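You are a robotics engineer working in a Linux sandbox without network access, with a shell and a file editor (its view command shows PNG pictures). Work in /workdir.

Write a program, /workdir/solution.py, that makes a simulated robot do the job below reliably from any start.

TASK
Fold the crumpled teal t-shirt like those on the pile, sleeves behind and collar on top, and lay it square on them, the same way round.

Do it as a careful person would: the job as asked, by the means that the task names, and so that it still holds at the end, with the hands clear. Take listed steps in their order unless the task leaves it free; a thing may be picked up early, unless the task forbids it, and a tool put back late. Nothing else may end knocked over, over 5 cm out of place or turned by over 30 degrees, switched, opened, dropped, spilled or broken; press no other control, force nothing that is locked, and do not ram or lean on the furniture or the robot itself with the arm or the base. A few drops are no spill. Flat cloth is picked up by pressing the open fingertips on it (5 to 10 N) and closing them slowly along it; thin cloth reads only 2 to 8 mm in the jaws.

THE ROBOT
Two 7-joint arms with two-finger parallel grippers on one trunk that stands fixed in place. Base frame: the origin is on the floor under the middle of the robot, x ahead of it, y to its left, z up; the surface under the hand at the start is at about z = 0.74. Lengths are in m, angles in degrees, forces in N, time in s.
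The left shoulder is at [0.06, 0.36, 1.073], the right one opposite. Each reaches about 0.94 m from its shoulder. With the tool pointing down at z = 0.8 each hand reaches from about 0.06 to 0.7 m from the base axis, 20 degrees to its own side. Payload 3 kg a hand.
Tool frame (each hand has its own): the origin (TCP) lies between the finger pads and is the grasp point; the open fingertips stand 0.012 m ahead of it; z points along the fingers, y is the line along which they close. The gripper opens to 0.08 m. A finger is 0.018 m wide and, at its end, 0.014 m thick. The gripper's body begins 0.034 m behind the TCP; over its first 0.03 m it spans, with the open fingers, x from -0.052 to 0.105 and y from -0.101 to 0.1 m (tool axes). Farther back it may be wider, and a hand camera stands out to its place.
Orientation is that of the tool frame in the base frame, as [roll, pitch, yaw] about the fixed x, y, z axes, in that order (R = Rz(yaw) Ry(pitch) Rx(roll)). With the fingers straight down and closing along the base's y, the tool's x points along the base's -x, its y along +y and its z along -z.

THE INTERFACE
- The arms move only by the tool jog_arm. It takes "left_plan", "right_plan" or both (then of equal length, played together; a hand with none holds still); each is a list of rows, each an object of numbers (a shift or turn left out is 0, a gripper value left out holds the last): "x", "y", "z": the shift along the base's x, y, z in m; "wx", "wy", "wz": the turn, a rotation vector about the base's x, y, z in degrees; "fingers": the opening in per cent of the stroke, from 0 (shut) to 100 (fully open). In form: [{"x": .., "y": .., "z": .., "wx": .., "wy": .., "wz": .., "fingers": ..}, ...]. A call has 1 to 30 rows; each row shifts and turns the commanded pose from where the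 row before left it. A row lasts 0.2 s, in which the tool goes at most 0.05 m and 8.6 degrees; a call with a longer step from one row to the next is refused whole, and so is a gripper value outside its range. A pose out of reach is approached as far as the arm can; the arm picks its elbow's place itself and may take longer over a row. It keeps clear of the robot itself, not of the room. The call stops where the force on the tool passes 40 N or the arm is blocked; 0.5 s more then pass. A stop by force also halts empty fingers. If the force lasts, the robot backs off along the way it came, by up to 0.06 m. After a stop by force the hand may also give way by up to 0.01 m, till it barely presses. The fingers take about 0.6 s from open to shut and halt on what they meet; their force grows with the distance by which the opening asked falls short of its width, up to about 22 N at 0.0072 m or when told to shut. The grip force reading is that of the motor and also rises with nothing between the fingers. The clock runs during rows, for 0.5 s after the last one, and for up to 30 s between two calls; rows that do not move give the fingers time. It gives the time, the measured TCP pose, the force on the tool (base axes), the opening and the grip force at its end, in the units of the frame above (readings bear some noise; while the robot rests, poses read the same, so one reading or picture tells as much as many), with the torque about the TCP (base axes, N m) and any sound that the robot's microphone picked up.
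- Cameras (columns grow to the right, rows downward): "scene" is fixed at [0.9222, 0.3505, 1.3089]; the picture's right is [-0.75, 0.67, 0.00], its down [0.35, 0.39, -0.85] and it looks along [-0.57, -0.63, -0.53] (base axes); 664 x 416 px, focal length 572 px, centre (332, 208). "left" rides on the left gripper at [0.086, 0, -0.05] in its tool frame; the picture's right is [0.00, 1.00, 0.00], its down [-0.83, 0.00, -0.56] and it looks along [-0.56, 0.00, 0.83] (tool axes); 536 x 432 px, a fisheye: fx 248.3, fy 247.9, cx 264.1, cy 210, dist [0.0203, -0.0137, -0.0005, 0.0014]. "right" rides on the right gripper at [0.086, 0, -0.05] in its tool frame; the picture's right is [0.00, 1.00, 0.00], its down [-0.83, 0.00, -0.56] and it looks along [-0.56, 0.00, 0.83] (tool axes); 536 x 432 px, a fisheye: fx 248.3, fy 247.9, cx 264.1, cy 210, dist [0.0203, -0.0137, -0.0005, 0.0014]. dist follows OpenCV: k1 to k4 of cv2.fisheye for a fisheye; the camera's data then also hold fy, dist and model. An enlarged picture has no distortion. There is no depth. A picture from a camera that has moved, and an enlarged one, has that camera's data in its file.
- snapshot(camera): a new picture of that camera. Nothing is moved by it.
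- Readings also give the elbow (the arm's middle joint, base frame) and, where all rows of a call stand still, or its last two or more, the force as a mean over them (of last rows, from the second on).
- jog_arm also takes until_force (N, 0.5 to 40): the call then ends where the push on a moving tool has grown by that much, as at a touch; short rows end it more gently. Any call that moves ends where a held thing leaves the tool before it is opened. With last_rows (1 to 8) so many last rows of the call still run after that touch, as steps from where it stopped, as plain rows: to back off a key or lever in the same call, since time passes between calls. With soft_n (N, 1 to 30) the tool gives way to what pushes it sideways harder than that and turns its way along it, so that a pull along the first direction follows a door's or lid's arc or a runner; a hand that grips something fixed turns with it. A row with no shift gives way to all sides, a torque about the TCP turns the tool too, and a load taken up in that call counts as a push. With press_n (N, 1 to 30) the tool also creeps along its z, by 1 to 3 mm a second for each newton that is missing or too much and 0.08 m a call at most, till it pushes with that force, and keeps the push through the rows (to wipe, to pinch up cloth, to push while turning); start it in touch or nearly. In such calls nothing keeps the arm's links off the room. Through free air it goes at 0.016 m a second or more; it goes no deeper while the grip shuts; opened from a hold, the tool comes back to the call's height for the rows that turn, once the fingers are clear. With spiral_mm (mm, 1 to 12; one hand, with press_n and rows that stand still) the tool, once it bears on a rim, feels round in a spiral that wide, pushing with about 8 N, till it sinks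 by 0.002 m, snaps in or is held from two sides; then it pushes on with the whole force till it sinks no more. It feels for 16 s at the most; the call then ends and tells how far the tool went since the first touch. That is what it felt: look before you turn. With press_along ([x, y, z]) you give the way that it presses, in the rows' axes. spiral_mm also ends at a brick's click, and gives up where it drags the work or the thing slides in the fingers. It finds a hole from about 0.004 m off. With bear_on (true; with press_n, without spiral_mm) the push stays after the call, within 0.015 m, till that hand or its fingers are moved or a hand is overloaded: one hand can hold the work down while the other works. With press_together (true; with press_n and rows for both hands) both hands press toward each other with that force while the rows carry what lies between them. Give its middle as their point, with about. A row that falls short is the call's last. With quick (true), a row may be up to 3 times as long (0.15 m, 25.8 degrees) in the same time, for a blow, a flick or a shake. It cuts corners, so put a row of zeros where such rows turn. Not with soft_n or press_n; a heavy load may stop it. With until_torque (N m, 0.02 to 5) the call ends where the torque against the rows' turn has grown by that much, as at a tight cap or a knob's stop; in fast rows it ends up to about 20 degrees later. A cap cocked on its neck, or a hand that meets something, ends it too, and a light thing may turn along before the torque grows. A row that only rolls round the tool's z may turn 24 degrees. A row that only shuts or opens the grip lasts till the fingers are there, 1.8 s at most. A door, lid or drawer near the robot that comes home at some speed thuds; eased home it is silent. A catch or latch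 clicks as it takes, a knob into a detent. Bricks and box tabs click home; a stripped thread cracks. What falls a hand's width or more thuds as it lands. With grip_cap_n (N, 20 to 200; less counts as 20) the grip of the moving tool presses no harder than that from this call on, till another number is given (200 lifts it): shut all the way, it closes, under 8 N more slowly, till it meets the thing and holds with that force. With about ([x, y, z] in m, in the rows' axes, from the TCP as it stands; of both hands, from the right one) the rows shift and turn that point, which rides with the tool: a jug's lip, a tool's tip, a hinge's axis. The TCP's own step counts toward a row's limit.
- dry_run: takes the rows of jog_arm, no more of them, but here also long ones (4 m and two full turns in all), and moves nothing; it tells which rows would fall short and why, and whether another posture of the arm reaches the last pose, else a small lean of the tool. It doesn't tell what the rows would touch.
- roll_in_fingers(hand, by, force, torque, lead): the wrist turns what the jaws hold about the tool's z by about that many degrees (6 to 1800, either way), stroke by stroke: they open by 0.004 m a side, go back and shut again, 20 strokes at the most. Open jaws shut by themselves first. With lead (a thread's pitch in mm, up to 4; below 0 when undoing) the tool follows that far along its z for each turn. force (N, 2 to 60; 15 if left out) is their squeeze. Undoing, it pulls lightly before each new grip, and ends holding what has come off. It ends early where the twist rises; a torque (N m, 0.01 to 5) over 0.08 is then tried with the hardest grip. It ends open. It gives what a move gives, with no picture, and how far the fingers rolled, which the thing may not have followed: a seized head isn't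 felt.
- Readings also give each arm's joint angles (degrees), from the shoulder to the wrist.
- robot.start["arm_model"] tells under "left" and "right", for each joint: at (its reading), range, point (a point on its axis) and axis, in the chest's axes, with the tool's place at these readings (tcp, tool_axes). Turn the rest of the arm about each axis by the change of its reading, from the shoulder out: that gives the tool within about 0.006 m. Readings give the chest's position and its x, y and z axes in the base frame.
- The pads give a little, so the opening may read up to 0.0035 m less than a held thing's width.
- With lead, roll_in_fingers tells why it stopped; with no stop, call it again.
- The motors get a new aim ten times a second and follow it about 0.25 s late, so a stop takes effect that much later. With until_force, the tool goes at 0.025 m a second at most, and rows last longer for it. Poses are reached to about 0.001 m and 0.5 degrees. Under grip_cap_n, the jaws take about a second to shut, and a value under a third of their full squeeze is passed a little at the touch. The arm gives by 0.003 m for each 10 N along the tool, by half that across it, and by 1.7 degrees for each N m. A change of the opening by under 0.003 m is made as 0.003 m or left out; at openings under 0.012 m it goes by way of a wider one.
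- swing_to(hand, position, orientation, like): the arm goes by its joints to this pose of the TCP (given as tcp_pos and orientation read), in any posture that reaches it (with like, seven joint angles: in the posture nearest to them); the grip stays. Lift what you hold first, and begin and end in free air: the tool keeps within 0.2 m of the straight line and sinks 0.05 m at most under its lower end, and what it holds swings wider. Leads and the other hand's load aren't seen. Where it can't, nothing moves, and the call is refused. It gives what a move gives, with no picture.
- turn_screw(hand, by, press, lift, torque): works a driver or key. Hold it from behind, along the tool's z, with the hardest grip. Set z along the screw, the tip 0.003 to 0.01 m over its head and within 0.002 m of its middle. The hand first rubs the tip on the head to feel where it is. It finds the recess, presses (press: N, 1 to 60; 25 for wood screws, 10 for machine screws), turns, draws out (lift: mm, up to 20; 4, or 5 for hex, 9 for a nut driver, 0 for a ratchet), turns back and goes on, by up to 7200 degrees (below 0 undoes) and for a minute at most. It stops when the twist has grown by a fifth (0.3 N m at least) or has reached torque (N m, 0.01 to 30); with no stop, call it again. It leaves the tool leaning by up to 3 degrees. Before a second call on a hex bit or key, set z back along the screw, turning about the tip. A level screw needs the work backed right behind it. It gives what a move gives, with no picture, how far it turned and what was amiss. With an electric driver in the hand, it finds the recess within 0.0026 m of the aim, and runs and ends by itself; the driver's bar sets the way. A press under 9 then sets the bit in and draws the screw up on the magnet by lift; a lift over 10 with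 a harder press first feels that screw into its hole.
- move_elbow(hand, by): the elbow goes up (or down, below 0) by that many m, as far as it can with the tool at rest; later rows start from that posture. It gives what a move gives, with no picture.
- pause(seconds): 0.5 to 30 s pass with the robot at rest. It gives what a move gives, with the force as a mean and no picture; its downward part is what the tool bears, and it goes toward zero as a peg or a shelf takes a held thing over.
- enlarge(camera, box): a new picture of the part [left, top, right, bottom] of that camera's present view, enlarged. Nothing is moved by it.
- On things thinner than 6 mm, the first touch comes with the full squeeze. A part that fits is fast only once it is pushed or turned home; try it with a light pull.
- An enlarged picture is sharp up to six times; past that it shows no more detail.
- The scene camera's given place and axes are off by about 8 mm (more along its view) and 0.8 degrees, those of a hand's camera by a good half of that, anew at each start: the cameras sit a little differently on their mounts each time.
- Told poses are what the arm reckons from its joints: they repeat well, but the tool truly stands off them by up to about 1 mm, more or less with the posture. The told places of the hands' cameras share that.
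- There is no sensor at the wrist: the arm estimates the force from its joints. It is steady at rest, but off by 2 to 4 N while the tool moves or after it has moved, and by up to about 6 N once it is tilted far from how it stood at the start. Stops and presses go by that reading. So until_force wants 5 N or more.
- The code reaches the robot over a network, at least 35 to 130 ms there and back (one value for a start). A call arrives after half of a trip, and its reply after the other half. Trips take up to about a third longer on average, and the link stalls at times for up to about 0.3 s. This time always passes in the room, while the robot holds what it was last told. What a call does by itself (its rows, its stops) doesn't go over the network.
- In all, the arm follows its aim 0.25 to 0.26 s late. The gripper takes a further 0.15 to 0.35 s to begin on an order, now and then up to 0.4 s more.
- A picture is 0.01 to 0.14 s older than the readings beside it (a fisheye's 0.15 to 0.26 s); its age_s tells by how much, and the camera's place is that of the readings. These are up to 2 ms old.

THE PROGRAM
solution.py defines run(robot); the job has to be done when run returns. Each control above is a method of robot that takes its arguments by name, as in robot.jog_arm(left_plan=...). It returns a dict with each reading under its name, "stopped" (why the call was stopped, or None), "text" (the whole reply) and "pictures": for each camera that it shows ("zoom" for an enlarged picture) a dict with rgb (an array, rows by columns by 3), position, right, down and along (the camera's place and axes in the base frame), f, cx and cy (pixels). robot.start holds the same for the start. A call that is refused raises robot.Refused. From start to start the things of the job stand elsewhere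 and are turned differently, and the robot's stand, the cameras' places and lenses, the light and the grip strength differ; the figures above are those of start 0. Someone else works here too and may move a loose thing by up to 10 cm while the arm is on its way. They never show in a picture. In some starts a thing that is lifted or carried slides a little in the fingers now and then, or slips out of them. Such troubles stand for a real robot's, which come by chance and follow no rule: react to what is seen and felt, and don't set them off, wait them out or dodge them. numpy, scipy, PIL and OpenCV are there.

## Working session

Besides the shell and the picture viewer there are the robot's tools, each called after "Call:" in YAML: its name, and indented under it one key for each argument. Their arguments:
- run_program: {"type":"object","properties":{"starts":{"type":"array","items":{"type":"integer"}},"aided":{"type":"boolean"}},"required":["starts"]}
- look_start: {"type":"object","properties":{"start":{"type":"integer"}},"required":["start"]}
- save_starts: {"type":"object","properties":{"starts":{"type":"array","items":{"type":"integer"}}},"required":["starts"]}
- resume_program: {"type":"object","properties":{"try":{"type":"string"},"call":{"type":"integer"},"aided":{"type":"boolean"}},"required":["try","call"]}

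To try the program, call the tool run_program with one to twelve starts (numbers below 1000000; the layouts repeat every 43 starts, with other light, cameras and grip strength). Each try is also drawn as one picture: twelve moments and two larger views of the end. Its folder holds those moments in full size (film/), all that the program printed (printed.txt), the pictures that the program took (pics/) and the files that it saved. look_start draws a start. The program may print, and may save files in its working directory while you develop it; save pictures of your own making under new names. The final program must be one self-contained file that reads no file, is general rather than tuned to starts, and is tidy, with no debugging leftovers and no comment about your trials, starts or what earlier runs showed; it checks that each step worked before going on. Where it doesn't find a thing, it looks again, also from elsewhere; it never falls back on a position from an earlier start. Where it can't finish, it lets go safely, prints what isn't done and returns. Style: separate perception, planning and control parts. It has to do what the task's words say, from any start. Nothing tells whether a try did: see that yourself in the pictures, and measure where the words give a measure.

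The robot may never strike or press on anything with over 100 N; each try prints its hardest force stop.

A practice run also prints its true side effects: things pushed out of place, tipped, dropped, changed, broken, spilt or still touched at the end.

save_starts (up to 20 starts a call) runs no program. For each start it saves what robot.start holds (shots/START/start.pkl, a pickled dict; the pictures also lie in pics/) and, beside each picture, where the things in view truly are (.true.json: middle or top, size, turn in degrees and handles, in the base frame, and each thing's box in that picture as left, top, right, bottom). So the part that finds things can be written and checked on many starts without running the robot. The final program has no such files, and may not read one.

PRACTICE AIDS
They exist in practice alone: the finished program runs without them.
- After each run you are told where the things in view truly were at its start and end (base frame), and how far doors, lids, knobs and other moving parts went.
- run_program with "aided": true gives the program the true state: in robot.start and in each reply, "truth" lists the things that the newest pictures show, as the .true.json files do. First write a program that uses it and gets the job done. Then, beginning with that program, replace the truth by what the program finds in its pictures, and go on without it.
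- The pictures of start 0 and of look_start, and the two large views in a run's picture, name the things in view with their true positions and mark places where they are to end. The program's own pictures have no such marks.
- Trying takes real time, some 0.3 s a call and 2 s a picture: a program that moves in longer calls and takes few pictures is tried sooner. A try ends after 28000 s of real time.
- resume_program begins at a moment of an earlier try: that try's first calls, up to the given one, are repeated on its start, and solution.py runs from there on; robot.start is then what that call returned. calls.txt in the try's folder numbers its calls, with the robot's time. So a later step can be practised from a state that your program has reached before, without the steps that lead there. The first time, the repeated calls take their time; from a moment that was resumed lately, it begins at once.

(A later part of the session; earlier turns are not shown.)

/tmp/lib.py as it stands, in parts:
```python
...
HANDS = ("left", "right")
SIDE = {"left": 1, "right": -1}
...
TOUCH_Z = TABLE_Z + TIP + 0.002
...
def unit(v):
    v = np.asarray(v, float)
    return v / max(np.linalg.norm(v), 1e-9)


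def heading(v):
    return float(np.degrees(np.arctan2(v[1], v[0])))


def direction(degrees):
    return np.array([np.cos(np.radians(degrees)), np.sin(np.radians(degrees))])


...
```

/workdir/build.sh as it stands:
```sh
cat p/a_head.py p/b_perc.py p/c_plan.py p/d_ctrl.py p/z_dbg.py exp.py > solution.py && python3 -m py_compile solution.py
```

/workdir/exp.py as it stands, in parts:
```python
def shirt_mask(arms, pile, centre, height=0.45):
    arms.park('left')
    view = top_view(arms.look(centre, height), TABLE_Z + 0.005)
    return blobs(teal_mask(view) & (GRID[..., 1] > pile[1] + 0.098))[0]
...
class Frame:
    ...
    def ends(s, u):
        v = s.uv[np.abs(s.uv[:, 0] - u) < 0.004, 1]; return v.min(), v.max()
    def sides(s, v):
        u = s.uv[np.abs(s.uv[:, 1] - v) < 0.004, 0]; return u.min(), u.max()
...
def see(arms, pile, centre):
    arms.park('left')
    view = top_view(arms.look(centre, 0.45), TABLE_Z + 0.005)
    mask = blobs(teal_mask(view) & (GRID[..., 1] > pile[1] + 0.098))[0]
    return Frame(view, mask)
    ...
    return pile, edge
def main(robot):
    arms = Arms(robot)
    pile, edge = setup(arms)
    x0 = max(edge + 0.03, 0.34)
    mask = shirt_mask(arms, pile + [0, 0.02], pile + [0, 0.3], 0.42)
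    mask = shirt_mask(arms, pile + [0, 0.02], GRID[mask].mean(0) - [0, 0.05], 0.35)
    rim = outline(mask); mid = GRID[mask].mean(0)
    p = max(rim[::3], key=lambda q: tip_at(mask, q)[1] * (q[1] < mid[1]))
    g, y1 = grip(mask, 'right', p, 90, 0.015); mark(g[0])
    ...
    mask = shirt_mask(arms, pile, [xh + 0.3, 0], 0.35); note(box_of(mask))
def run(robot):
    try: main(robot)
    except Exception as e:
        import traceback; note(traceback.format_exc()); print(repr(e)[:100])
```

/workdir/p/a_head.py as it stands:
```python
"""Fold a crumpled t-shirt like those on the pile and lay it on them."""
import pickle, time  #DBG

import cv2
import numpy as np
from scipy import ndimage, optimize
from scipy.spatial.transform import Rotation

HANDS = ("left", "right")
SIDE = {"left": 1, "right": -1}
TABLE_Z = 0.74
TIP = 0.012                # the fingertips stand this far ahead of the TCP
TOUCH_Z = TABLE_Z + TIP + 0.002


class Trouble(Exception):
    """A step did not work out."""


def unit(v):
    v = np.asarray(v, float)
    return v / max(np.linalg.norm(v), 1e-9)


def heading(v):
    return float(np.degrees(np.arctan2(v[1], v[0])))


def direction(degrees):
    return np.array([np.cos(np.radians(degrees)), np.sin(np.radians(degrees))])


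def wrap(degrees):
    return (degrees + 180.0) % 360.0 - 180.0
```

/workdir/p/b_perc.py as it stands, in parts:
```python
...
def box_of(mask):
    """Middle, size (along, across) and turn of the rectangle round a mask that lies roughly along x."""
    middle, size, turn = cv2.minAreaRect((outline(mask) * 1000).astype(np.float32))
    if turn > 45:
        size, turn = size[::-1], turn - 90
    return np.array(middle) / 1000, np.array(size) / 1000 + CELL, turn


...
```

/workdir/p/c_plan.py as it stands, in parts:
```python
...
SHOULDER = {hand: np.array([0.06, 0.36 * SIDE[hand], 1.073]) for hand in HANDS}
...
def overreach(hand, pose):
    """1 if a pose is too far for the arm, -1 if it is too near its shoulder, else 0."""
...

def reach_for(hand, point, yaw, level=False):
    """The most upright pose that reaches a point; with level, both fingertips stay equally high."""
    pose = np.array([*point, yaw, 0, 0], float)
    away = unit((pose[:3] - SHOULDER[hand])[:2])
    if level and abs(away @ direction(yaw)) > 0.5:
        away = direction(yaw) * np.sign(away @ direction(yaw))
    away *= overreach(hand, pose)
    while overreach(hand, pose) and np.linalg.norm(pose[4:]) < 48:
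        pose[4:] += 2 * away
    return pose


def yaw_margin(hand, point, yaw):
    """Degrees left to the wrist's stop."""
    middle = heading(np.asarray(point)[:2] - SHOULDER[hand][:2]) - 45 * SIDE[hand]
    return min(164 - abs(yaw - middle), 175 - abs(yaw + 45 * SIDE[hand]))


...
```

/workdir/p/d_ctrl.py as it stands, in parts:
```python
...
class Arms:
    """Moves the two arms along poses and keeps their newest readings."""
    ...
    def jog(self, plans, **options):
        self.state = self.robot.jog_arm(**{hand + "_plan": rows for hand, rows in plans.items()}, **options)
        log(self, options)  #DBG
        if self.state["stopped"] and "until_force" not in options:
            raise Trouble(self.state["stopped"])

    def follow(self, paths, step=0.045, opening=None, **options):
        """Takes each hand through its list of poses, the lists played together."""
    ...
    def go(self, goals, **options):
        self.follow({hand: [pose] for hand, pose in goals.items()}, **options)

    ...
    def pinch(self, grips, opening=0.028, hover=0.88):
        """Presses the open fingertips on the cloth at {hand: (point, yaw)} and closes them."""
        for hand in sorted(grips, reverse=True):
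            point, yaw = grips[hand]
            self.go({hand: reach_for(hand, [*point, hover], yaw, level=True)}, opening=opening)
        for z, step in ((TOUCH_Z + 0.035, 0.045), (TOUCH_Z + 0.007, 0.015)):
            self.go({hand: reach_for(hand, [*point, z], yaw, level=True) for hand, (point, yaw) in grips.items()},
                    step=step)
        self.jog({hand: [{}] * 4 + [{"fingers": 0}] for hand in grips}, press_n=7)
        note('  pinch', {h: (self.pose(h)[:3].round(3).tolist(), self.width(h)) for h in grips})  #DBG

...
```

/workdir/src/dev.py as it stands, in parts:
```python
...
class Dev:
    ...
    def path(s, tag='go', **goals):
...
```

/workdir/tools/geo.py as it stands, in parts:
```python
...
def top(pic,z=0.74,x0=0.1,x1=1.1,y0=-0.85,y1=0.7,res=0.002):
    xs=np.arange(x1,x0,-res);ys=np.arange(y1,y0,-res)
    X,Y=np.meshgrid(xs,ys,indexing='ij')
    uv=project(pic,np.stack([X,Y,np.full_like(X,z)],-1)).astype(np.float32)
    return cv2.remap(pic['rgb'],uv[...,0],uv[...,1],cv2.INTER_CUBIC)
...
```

View /workdir/view/a.png

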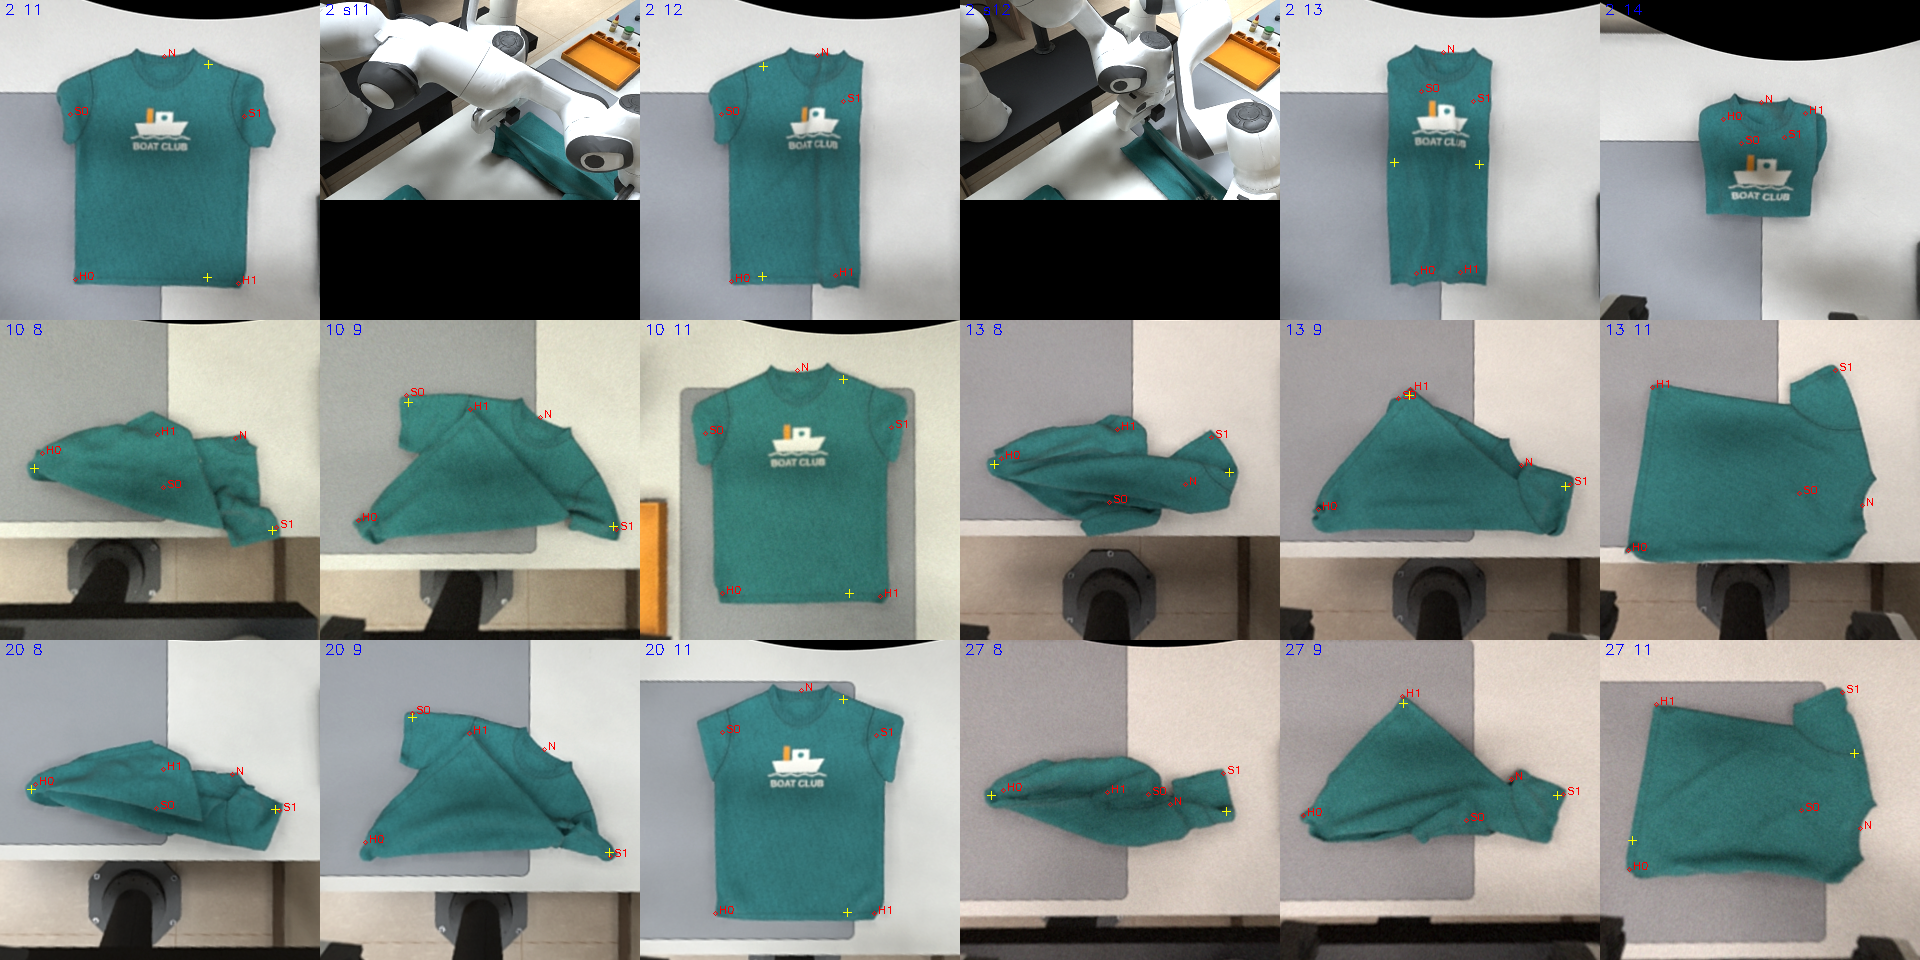

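```bash
cd /workdir; python3 - <<'E'
import pickle,cv2,numpy as np,sys
sys.path.insert(0,'tools')
from geo import *
a=pickle.load(open('runs/026_start2/s13.pkl','rb'))
print([t for t in a['truth'] if t['name']=='teal t-shirt'])
b=pickle.load(open('runs/026_start2/14.pkl','rb'));c=pickle.load(open('runs/026_start2/13.pkl','rb'))
print([t for t in c['truth'] if t['name']=='teal t-shirt'])
B=top(b,0.755,0.6,0.9,-0.16,0.14,0.3/416)[:416,:416];C=top(c,0.745,0.4,0.7,-0.16,0.14,0.3/416)[:416,:416]
cv2.imwrite('view/a.png',np.clip(np.hstack([a['rgb'],B,C])[:,:,::-1]*1.4,0,255).astype(np.uint8))
E
grep -n "" runs/026_start2/calls.txt | tail -18 | cut -d: -f2 | tr '\n' ';'
```

```text
[{'name': 'teal t-shirt', 'centre': [0.87, -0.012, 0.865], 'corners': [[0.842, 0.081, 0.747], [0.826, -0.113, 0.754], [0.913, -0.102, 0.783], [0.903, 0.089, 0.791]], 'top_z': 0.974, 'own_corners': [[0.844, 0.057, 0.748], [0.851, -0.092, 0.75], [0.86, -0.062, 0.822], [0.866, 0.016, 0.83]], 'lies_open': 0.12, 'neck': [0.898, -0.016, 0.763]}]
[{'name': 'teal t-shirt', 'centre': [0.663, -0.009, 0.75], 'corners': [[0.431, 0.079, 0.742], [0.428, -0.095, 0.749], [0.842, -0.104, 0.747], [0.838, 0.088, 0.748]], 'top_z': 0.772, 'own_corners': [[0.448, 0.034, 0.749], [0.45, -0.048, 0.742], [0.769, -0.072, 0.741], [0.788, 0.024, 0.741]], 'lies_open': 0.54, 'neck': [0.861, -0.016, 0.742]}]
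116 238.9 s jog_arm;117 242.6 s jog_arm;118 243.7 s pause;119 243.8 s snapshot;120 246.6 s jog_arm;121 249.9 s jog_arm;122 251.0 s jog_arm;123 252.0 s jog_arm;124 258.4 s jog_arm;125 262.5 s jog_arm;126 262.5 s snapshot;127 266.2 s jog_arm;128 267.4 s jog_arm;129 268.9 s jog_arm;130 271.6 s jog_arm;131 274.4 s jog_arm;132 275.4 s pause;133 275.5 s snapshot;
```

View /workdir/view/a.png

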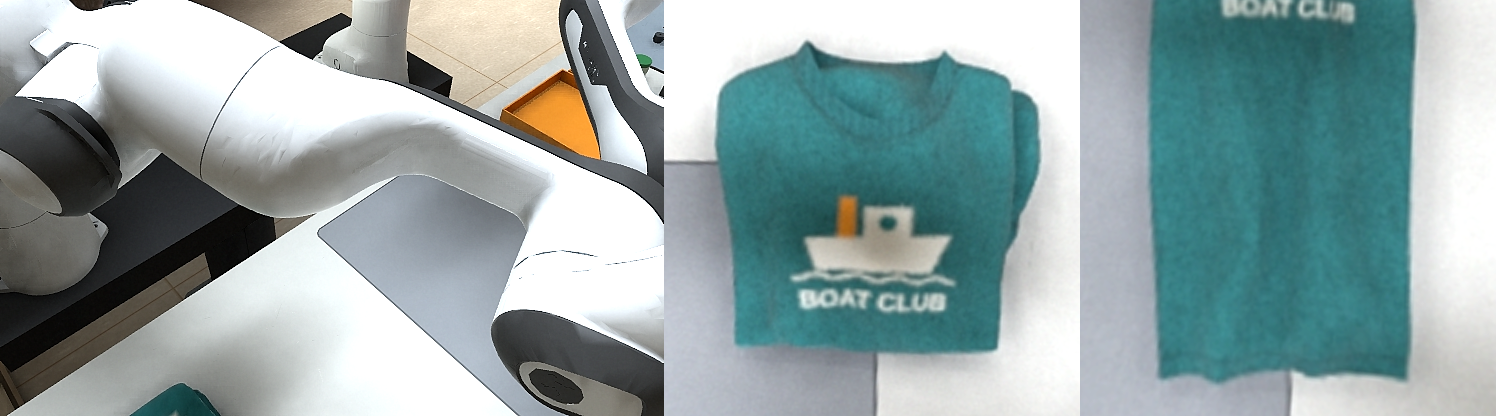

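```bash
cd /workdir; head -1 runs/026_start2/notes.txt; cp exp.py exp_full.py; python3 - <<'E'
s=open('/workdir/exp_full.py').read()
s=s[:s.index('def main(')]+'''
def hem2(arms, F, length, toe, back):
    top = max(F.ends(u)[1] for u in (-0.05, -0.04, 0.04, 0.05)); v = top - length
    lo, hi = F.sides(v); yaw = heading(F.up); drop = v - F.ends(0)[0]
    grips = {'left': (F.at(hi - 0.016, v), yaw - 90), 'right': (F.at(lo + 0.016, v), yaw + 90)}
    arms.pinch(grips, 0.032)
    def at(h, t, z): return reach_for(h, [*(grips[h][0] + t * F.up), z], grips[h][1], level=True)
    H = drop - toe
    def T(tag):
        t = truth_now(arms); print(tag, np.round(t['own_corners'], 3).tolist(), t['top_z'])
    arms.follow({h: [at(h, 0.75 * H * k, TOUCH_Z + H * k) for k in (0.5, 1)] + [at(h, 0.95 * H, TOUCH_Z + H)] for h in HANDS}, step=0.025)
    T('top')
    arms.follow({h: [at(h, 0.45 * H, TOUCH_Z + 0.75 * H)] for h in HANDS}, step=0.02); T('mid')
    arms.follow({h: [at(h, 0.0 - back, TOUCH_Z + 0.3 * H), at(h, 0.0 - back, TOUCH_Z + 0.012)] for h in HANDS}, step=0.02); T('low')
    arms.jog({h: [{'fingers': 20}] for h in HANDS})
    arms.follow({h: [at(h, -0.02 - back, TOUCH_Z + 0.022), at(h, -0.025 - back, TOUCH_Z + 0.12)] for h in HANDS})
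def truth_now(arms):
    return [t for t in arms.robot.snapshot(camera='right')['truth'] if t['name'] == 'teal t-shirt'][0]
def main(robot):
    arms = Arms(robot); arms.mount_error = np.array(CAL) / 1000; pile = np.array([0.5, -0.397])
    F = see(arms, pile, [0.65, 0])
    hem2(arms, F, 0.225, 0.035, 0.0)
    mask = shirt_mask(arms, pile, [0.76, 0], 0.35); print(box_of(mask))
'''+s[s.index('def run('):]
import re
cal=re.search(r'cal \d (\[.*?\])',open('/workdir/runs/026_start2/notes.txt').read()).group(1)
open('/workdir/exp.py','w').write(s.replace('CAL',cal))
E
sh build.sh
```

```text
[5] cal 4 [6.232, 2.406, 0.732, 3.647, -7.16, 1.267] [0.462, -0.394, 0.786] 0.353 pile [0.498, -0.397] [0.22, 0.182] 1.169 edge 0.263
```

Call:
resume_program:
  try: "runs/026_start2"
  call: 119
  aided: true

```text
start 2: the program ran to its end; ended at 280 s after 21 calls; force stops 0; side effects: none; picture: runs/027_start2/film.png
truly, at the start (base frame, m): teal t-shirt middle [0.484, -0.093, 0.766], its own corners (two of the hem, then the upper outer ends) [[0.429, -0.194, 0.742], [0.418, -0.02, 0.747], [0.475, -0.052, 0.741], [0.479, -0.139, 0.741]], the middle of its top edge [0.5, -0.024, 0.751], 22% lying open; folded teal t-shirt middle [0.5, -0.397, 0.771], turned -89.0 degrees; folded teal t-shirt middle [0.51, -0.393, 0.75], turned -91.0 degrees
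truly, at the end (base frame, m): teal t-shirt middle [0.73, -0.01, 0.758], its own corners (two of the hem, then the upper outer ends) [[0.732, 0.039, 0.747], [0.728, -0.068, 0.742], [0.771, -0.064, 0.749], [0.775, 0.008, 0.758]], the middle of its top edge [0.849, -0.018, 0.742], 29% lying open
top [[0.731, 0.04, 0.749], [0.732, -0.066, 0.742], [0.787, -0.063, 0.77], [0.797, 0.012, 0.776]] 0.928
mid [[0.732, 0.039, 0.75], [0.732, -0.069, 0.742], [0.776, -0.065, 0.748], [0.781, 0.009, 0.752]] 0.887
low [[0.731, 0.039, 0.747], [0.728, -0.068, 0.742], [0.771, -0.064, 0.749], [0.774, 0.007, 0.759]] 0.786
(array([ 0.745, -0.007]), array([0.232, 0.216]), 0.0)
```

```bash
cd /workdir; HALF=0.17 python3 tools/m.py 27 380 @2; python3 - <<'E'
import cv2,numpy as np,glob
f=sorted(glob.glob('/workdir/runs/027_start2/film/*'));print([x.split('/')[-1] for x in f])
ims=[cv2.imread(x) for x in (f[-1],f[-2])];ims=[cv2.resize(i,None,fx=380/i.shape[0],fy=380/i.shape[0]) for i in ims]
cv2.imwrite('/workdir/view/a.png',np.hstack([cv2.imread('/workdir/view/a.png')]+ims))
E
```

```text
['00_0s.png', '01_19s.png', '02_43s.png', '03_55s.png', '04_78s.png', '05_101s.png', '06_128s.png', '07_154s.png', '08_187s.png', '09_210s.png', '10_249s.png', '11_280s.png']
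```

View /workdir/view/a.png

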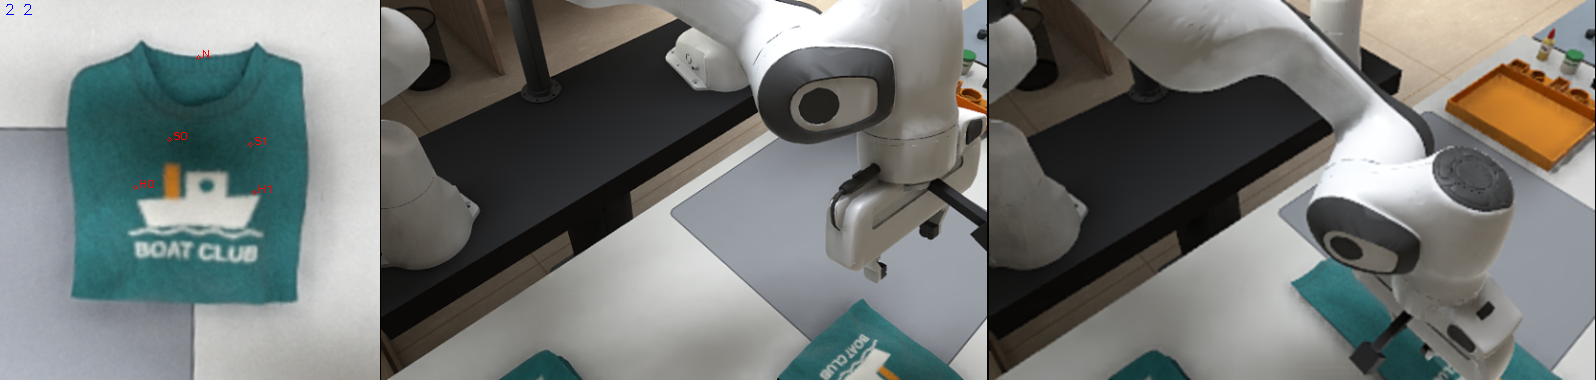

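```bash
cd /workdir; python3 - <<'E'
s=open('/workdir/exp.py').read()
a=s.index('def hem2');b=s.index('def truth_now')
s=s[:a]+'''def hem2(arms, F, length, inset, slack, extra, over, step):
    top = max(F.ends(u)[1] for u in (-0.05, -0.04, 0.04, 0.05)); v = top - length
    lo, hi = F.sides(v); yaw = heading(F.up); drop = v - F.ends(0)[0]
    grips = {'left': (F.at(hi - inset, v), yaw - 90), 'right': (F.at(lo + inset, v), yaw + 90)}
    arms.pinch(grips, 0.032)
    def at(h, t, z, s=0): return reach_for(h, [*(grips[h][0] + t * F.up - s * SIDE[h] * F.left), z], grips[h][1], level=True)
    H = drop + extra
    arms.follow({h: [at(h, 0.75 * H * k, TOUCH_Z + H * k * 0.9, slack * k) for k in (0.5, 1)] + [at(h, H + over, TOUCH_Z + H, slack), at(h, 0.5 * H, TOUCH_Z + 0.52 * H, slack * 0.5), at(h, 0.02, TOUCH_Z + 0.04), at(h, 0.0, TOUCH_Z + 0.012)] for h in HANDS}, step=step)
    arms.jog({h: [{'fingers': 20}] for h in HANDS})
    arms.follow({h: [at(h, -0.02, TOUCH_Z + 0.022), at(h, -0.025, TOUCH_Z + 0.12)] for h in HANDS})
    t = truth_now(arms); print(t['top_z'])
'''+s[b:]
s=s.replace('hem2(arms, F, 0.225, 0.035, 0.0)','hem2(arms, F, 0.225, PARAMS)').replace('; print(box_of(mask))','')
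open('/workdir/exp_t.py','w').write(s)
E
cat > v.sh <<'E'
sed "s/PARAMS/$1/" exp_t.py > exp.py; sh build.sh
E
sh v.sh "0.016, 0.0, 0.005, 0.0, 0.048"
```

```text
(no output)
```

Call:
resume_program:
  try: "runs/026_start2"
  call: 119
  aided: true

```text
start 2: the program ran to its end; ended at 275 s after 17 calls; force stops 0; side effects: none; picture: runs/028_start2/film.png
truly, at the start (base frame, m): teal t-shirt middle [0.484, -0.093, 0.766], its own corners (two of the hem, then the upper outer ends) [[0.429, -0.194, 0.742], [0.418, -0.02, 0.747], [0.475, -0.052, 0.741], [0.479, -0.139, 0.741]], the middle of its top edge [0.5, -0.024, 0.751], 22% lying open; folded teal t-shirt middle [0.5, -0.397, 0.771], turned -89.0 degrees; folded teal t-shirt middle [0.51, -0.393, 0.75], turned -91.0 degrees
truly, at the end (base frame, m): teal t-shirt middle [0.742, -0.011, 0.756], its own corners (two of the hem, then the upper outer ends) [[0.831, 0.058, 0.742], [0.82, -0.097, 0.743], [0.801, -0.072, 0.757], [0.783, 0.014, 0.749]], the middle of its top edge [0.846, -0.01, 0.749], 30% lying open
0.783
```

```bash
cd /workdir; sh v.sh "0.016, 0.018, 0.005, 0.0, 0.03"
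```

```text
(no output)
```

Call:
resume_program:
  try: "runs/026_start2"
  call: 119
  aided: true

```text
start 2: the program ran to its end; ended at 266 s after 10 calls; force stops 0; side effects: ts tee is still touched; picture: runs/029_start2/film.png
truly, at the start (base frame, m): teal t-shirt middle [0.484, -0.093, 0.766], its own corners (two of the hem, then the upper outer ends) [[0.429, -0.194, 0.742], [0.418, -0.02, 0.747], [0.475, -0.052, 0.741], [0.479, -0.139, 0.741]], the middle of its top edge [0.5, -0.024, 0.751], 22% lying open; folded teal t-shirt middle [0.5, -0.397, 0.771], turned -89.0 degrees; folded teal t-shirt middle [0.51, -0.393, 0.75], turned -91.0 degrees
truly, at the end (base frame, m): teal t-shirt middle [0.784, -0.012, 0.813], its own corners (two of the hem, then the upper outer ends) [[0.701, 0.032, 0.749], [0.706, -0.071, 0.741], [0.768, -0.055, 0.761], [0.777, 0.001, 0.762]], the middle of its top edge [0.859, -0.019, 0.742], 23% lying open
Trouble('the left arm fell short')
```

```bash
cd /workdir; sh v.sh "0.028, 0.0, 0.005, 0.0, 0.03"
```

```text
(no output)
```

Call:
resume_program:
  try: "runs/026_start2"
  call: 119
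  aided: true

```text
start 2: the program ran to its end; ended at 261 s after 10 calls; force stops 0; side effects: ts tee is still touched; picture: runs/030_start2/film.png
truly, at the start (base frame, m): teal t-shirt middle [0.484, -0.093, 0.766], its own corners (two of the hem, then the upper outer ends) [[0.429, -0.194, 0.742], [0.418, -0.02, 0.747], [0.475, -0.052, 0.741], [0.479, -0.139, 0.741]], the middle of its top edge [0.5, -0.024, 0.751], 22% lying open; folded teal t-shirt middle [0.5, -0.397, 0.771], turned -89.0 degrees; folded teal t-shirt middle [0.51, -0.393, 0.75], turned -91.0 degrees
truly, at the end (base frame, m): teal t-shirt middle [0.801, -0.018, 0.825], its own corners (two of the hem, then the upper outer ends) [[0.723, 0.033, 0.749], [0.735, -0.071, 0.749], [0.794, -0.099, 0.773], [0.791, 0.005, 0.782]], the middle of its top edge [0.87, -0.02, 0.742], 21% lying open
Trouble('the left arm fell short')
```

```bash
cd /workdir; python3 - <<'E'
s=open('/workdir/p/c_plan.py').read()
a=s.index('def reach_for'); b=s.index('def yaw_margin')
s=s[:a]+'''def reach_for(hand, point, yaw, lean=(0, 0), level=False):
    """The pose that reaches a point with the least extra lean; with level, both fingertips stay equally high."""
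    pose = np.array([*point, yaw, *lean], float)
    away = unit((pose[:3] - SHOULDER[hand])[:2])
    if level and abs(away @ direction(yaw)) > 0.5:
        away = direction(yaw) * np.sign(away @ direction(yaw))
    away *= overreach(hand, pose)
    while overreach(hand, pose) and np.linalg.norm(pose[4:]) < 48:
        pose[4:] += 2 * away
    return pose


'''+s[b:]
open('/workdir/p/c_plan.py','w').write(s)
s=open('/workdir/p/d_ctrl.py').read()
s=s.replace('''            point, yaw = grips[hand]
            self.go({hand: reach_for(hand, [*point, hover], yaw, level=True)}, opening=opening)''','''            point, *stance = grips[hand]
            self.go({hand: reach_for(hand, [*point, hover], *stance, level=True)}, opening=opening)''').replace('''reach_for(hand, [*point, z], yaw, level=True) for hand, (point, yaw) in grips.items()},''','''reach_for(hand, [*point, z], *stance, level=True) for hand, (point, *stance) in grips.items()},''')
open('/workdir/p/d_ctrl.py','w').write(s)
s=open('/workdir/exp_t.py').read()
s=s.replace("(F.at(hi - inset, v), yaw - 90), 'right': (F.at(lo + inset, v), yaw + 90)","(F.at(hi - inset, v), yaw - 90, (0, -14)), 'right': (F.at(lo + inset, v), yaw + 90, (0, 14))").replace("F.left), z], grips[h][1], level","F.left), z], *grips[h][1:], level")
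open('/workdir/exp_t.py','w').write(s)
E
sh v.sh "0.016, 0.018, 0.005, 0.0, 0.03"
```

```text
(no output)
```

Call:
resume_program:
  try: "runs/026_start2"
  call: 119
  aided: true

```text
start 2: the program ran to its end; ended at 276 s after 17 calls; force stops 0; side effects: none; picture: runs/031_start2/film.png
truly, at the start (base frame, m): teal t-shirt middle [0.484, -0.093, 0.766], its own corners (two of the hem, then the upper outer ends) [[0.429, -0.194, 0.742], [0.418, -0.02, 0.747], [0.475, -0.052, 0.741], [0.479, -0.139, 0.741]], the middle of its top edge [0.5, -0.024, 0.751], 22% lying open; folded teal t-shirt middle [0.5, -0.397, 0.771], turned -89.0 degrees; folded teal t-shirt middle [0.51, -0.393, 0.75], turned -91.0 degrees
truly, at the end (base frame, m): teal t-shirt middle [0.744, -0.007, 0.758], its own corners (two of the hem, then the upper outer ends) [[0.817, 0.064, 0.745], [0.826, -0.085, 0.742], [0.789, -0.06, 0.75], [0.79, 0.005, 0.76]], the middle of its top edge [0.846, -0.018, 0.742], 30% lying open
0.789
```

```bash
cd /workdir; sh v.sh "0.032, 0.0, 0.005, 0.0, 0.03"
```

```text
(no output)
```

Call:
resume_program:
  try: "runs/026_start2"
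  call: 119
  aided: true

```text
start 2: the program ran to its end; ended at 277 s after 17 calls; force stops 0; side effects: none; picture: runs/032_start2/film.png
truly, at the start (base frame, m): teal t-shirt middle [0.484, -0.093, 0.766], its own corners (two of the hem, then the upper outer ends) [[0.429, -0.194, 0.742], [0.418, -0.02, 0.747], [0.475, -0.052, 0.741], [0.479, -0.139, 0.741]], the middle of its top edge [0.5, -0.024, 0.751], 22% lying open; folded teal t-shirt middle [0.5, -0.397, 0.771], turned -89.0 degrees; folded teal t-shirt middle [0.51, -0.393, 0.75], turned -91.0 degrees
truly, at the end (base frame, m): teal t-shirt middle [0.74, -0.006, 0.757], its own corners (two of the hem, then the upper outer ends) [[0.823, 0.053, 0.754], [0.8, -0.068, 0.748], [0.786, -0.055, 0.763], [0.772, 0.027, 0.749]], the middle of its top edge [0.848, -0.017, 0.742], 29% lying open
0.784
```

```bash
cd /workdir; ls; cat build.sh; cat p/a_head.py p/b_perc.py
```

```text
__pycache__
build.sh
exp.py
exp0.py
exp_full.py
exp_t.py
p
pics
runs
shots
solution.py
src
start0
tools
v.sh
view
cat p/a_head.py p/b_perc.py p/c_plan.py p/d_ctrl.py p/z_dbg.py exp.py > solution.py && python3 -m py_compile solution.py
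"""Fold a crumpled t-shirt like those on the pile and lay it on them."""
import pickle, time  #DBG

import cv2
import numpy as np
from scipy import ndimage, optimize
from scipy.spatial.transform import Rotation

HANDS = ("left", "right")
SIDE = {"left": 1, "right": -1}
TABLE_Z = 0.74
TIP = 0.012                # the fingertips stand this far ahead of the TCP
TOUCH_Z = TABLE_Z + TIP + 0.002


class Trouble(Exception):
    """A step did not work out."""


def unit(v):
    v = np.asarray(v, float)
    return v / max(np.linalg.norm(v), 1e-9)


def heading(v):
    return float(np.degrees(np.arctan2(v[1], v[0])))


def direction(degrees):
    return np.array([np.cos(np.radians(degrees)), np.sin(np.radians(degrees))])


def wrap(degrees):
    return (degrees + 180.0) % 360.0 - 180.0


# ---------------------------------------------------------------- perception

CELL = 0.002
ORIGIN = np.array([0.1, -0.9])
SHAPE = (500, 750)
GRID = ORIGIN + CELL * np.stack(np.indices(SHAPE), -1)


def project(picture, points):
    """Pixels at which a fisheye picture shows points of the base frame."""
    d = points - picture["position"]
    x, y, z = d @ picture["right"], d @ picture["down"], d @ picture["along"]
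    r = np.hypot(x, y) + 1e-12
    t = np.arctan2(r, z)
    t = t * np.polyval([*picture["dist"][::-1], 1.0], t * t)
    return np.stack([picture["cx"] + picture["f"] * t * x / r,
                     picture["cy"] + picture["fy"] * t * y / r], -1)


def top_view(picture, z):
    """The picture redrawn on GRID, as if all that it shows lay at height z."""
    uv = project(picture, np.dstack([GRID, np.full(SHAPE, z)])).astype(np.float32)
    return cv2.remap(picture["rgb"], uv[..., 0], uv[..., 1], cv2.INTER_LINEAR)


def disc(radius):
    n = 2 * int(round(radius / CELL)) + 1
    return cv2.getStructuringElement(cv2.MORPH_ELLIPSE, (n, n))


def teal_mask(view):
    r, g, b = cv2.GaussianBlur(view.astype(np.float32), (0, 0), 0.7).transpose(2, 0, 1)
    mask = (g - r > 0.22 * g + 2) & (b - r > 0.15 * b) & (b < 1.35 * g)
    return cv2.morphologyEx(mask.astype(np.uint8), cv2.MORPH_OPEN, disc(0.002)) > 0


def blobs(mask, least=0.008):
    """Filled connected parts of a mask, largest first."""
    labels, count = ndimage.label(ndimage.binary_fill_holes(mask))
    parts = [labels == k for k in 1 + np.flatnonzero(np.bincount(labels.ravel())[1:] * CELL ** 2 > least)]
    return sorted(parts, key=np.sum, reverse=True)


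def outline(mask):
    contours, _ = cv2.findContours(mask.astype(np.uint8), cv2.RETR_EXTERNAL, cv2.CHAIN_APPROX_NONE)
    return ORIGIN + CELL * max(contours, key=len)[:, 0, ::-1]


def tip_at(mask, point, radius=0.03):
    """The outward direction of the silhouette at a point of its outline, and how sharp it is there."""
    near = GRID[mask]
    near = near[np.linalg.norm(near - point, axis=1) < radius]
    return unit(point - near.mean(0)), 1 - len(near) * CELL ** 2 / (0.5 * np.pi * radius ** 2)


def farthest(mask, towards):
    rim = outline(mask)
    reach = rim @ unit(towards)
    lead = rim[reach > reach.max() - 0.003]
    lead = lead[np.linalg.norm(lead - rim[reach.argmax()], axis=1) < 0.02]
    return lead[np.linalg.norm(lead - lead.mean(0), axis=1).argmin()]


def fill(polygon):
    mask = np.zeros(SHAPE, np.uint8)
    cv2.fillPoly(mask, [np.round((polygon - ORIGIN)[:, ::-1] / CELL * 16).astype(np.int32)], 1, shift=4)
    return mask > 0


def print_weight(view, cloth):
    """How far each cell of a teal cloth is covered by its light print, from 0 to 1."""
    inner = cv2.erode(cloth.astype(np.uint8), disc(0.008)) > 0
    if not inner.any():
        return np.zeros(SHAPE)
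    red, green = view[..., 0].astype(float), view[..., 1].astype(float)
    plain_red, plain_green = np.median(red[inner]), np.median(green[inner])
    return inner * np.clip((red - plain_red - 0.25 * plain_green) / (0.8 * plain_green), 0, 1)


def weighted_middle(weight):
    return np.tensordot(weight, GRID, 2) / weight.sum()


def remounted(picture, error):
    """The picture with its camera shifted (m) and turned (rad) in its own axes."""
    axes = np.array([picture["right"], picture["down"], picture["along"]])
    right, down, along = Rotation.from_rotvec(error[3:]).as_matrix().T @ axes
    return dict(picture, position=picture["position"] + error[:3] @ axes, right=right, down=down, along=along)


def calibrate(pictures, pixels, guess):
    """How the camera truly sits on its mount, and the place of one point seen in all pictures."""
    spread = np.array([0.004] * 3 + [0.008] * 3)

    def misfit(v):
        off = [project(remounted(p, v[:6]), v[6:]) - px for p, px in zip(pictures, pixels)]
        return np.concatenate([np.ravel(off) / 0.3, v[:6] / spread])

    fit = optimize.least_squares(misfit, [0] * 6 + [*guess], x_scale=0.01, loss="soft_l1", f_scale=2.0)
    return fit.x[:6], fit.x[6:], 0.3 * np.abs(fit.fun[:-6]).max()


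def box_of(mask):
    """Middle, size (along, across) and turn of the rectangle round a mask that lies roughly along x."""
    middle, size, turn = cv2.minAreaRect((outline(mask) * 1000).astype(np.float32))
    if turn > 45:
        size, turn = size[::-1], turn - 90
    return np.array(middle) / 1000, np.array(size) / 1000 + CELL, turn


def find_pile(picture, z, near=None):
    """Mask and print of the neatly folded, printed shirt in a picture, or None."""
    view = top_view(picture, z)
    best, best_score = None, 0.8
    for mask in blobs(teal_mask(view), 0.02):
        middle, size, _ = box_of(mask)
        weight = print_weight(view, mask)
        score = mask.sum() * CELL ** 2 / size.prod()
        if weight.sum() * CELL ** 2 > 0.001 and size.max() < 0.32 and score > best_score and \
                (near is None or np.linalg.norm(middle - near) < 0.15):
            best, best_score = (mask, weight), score
    return best


def front_edge(picture, pile_middle):
    """The x of the table's front edge: the first step of colour between the pile and the robot."""
    view = top_view(picture, TABLE_Z)
    band = np.abs(GRID[0, :, 1] - pile_middle[1] - 0.05) < 0.12
    bare = np.where(cv2.dilate(teal_mask(view).astype(np.uint8), disc(0.012))[..., None], np.nan, view + 10.0)
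    steps = np.abs(np.log(bare[3:, band] / bare[:-3, band])).sum(2)
    steps = np.median(np.nan_to_num(steps), axis=1)
    xs = GRID[:-3, 0, 0] + 1.5 * CELL
    first = np.flatnonzero((steps > 0.3) & (xs < pile_middle[0]))
    if not len(first):
        return None
    rows = np.arange(max(first[-1] - 5, 0), first[-1] + 1)
    return float(xs[rows[steps[rows].argmax()]])
```

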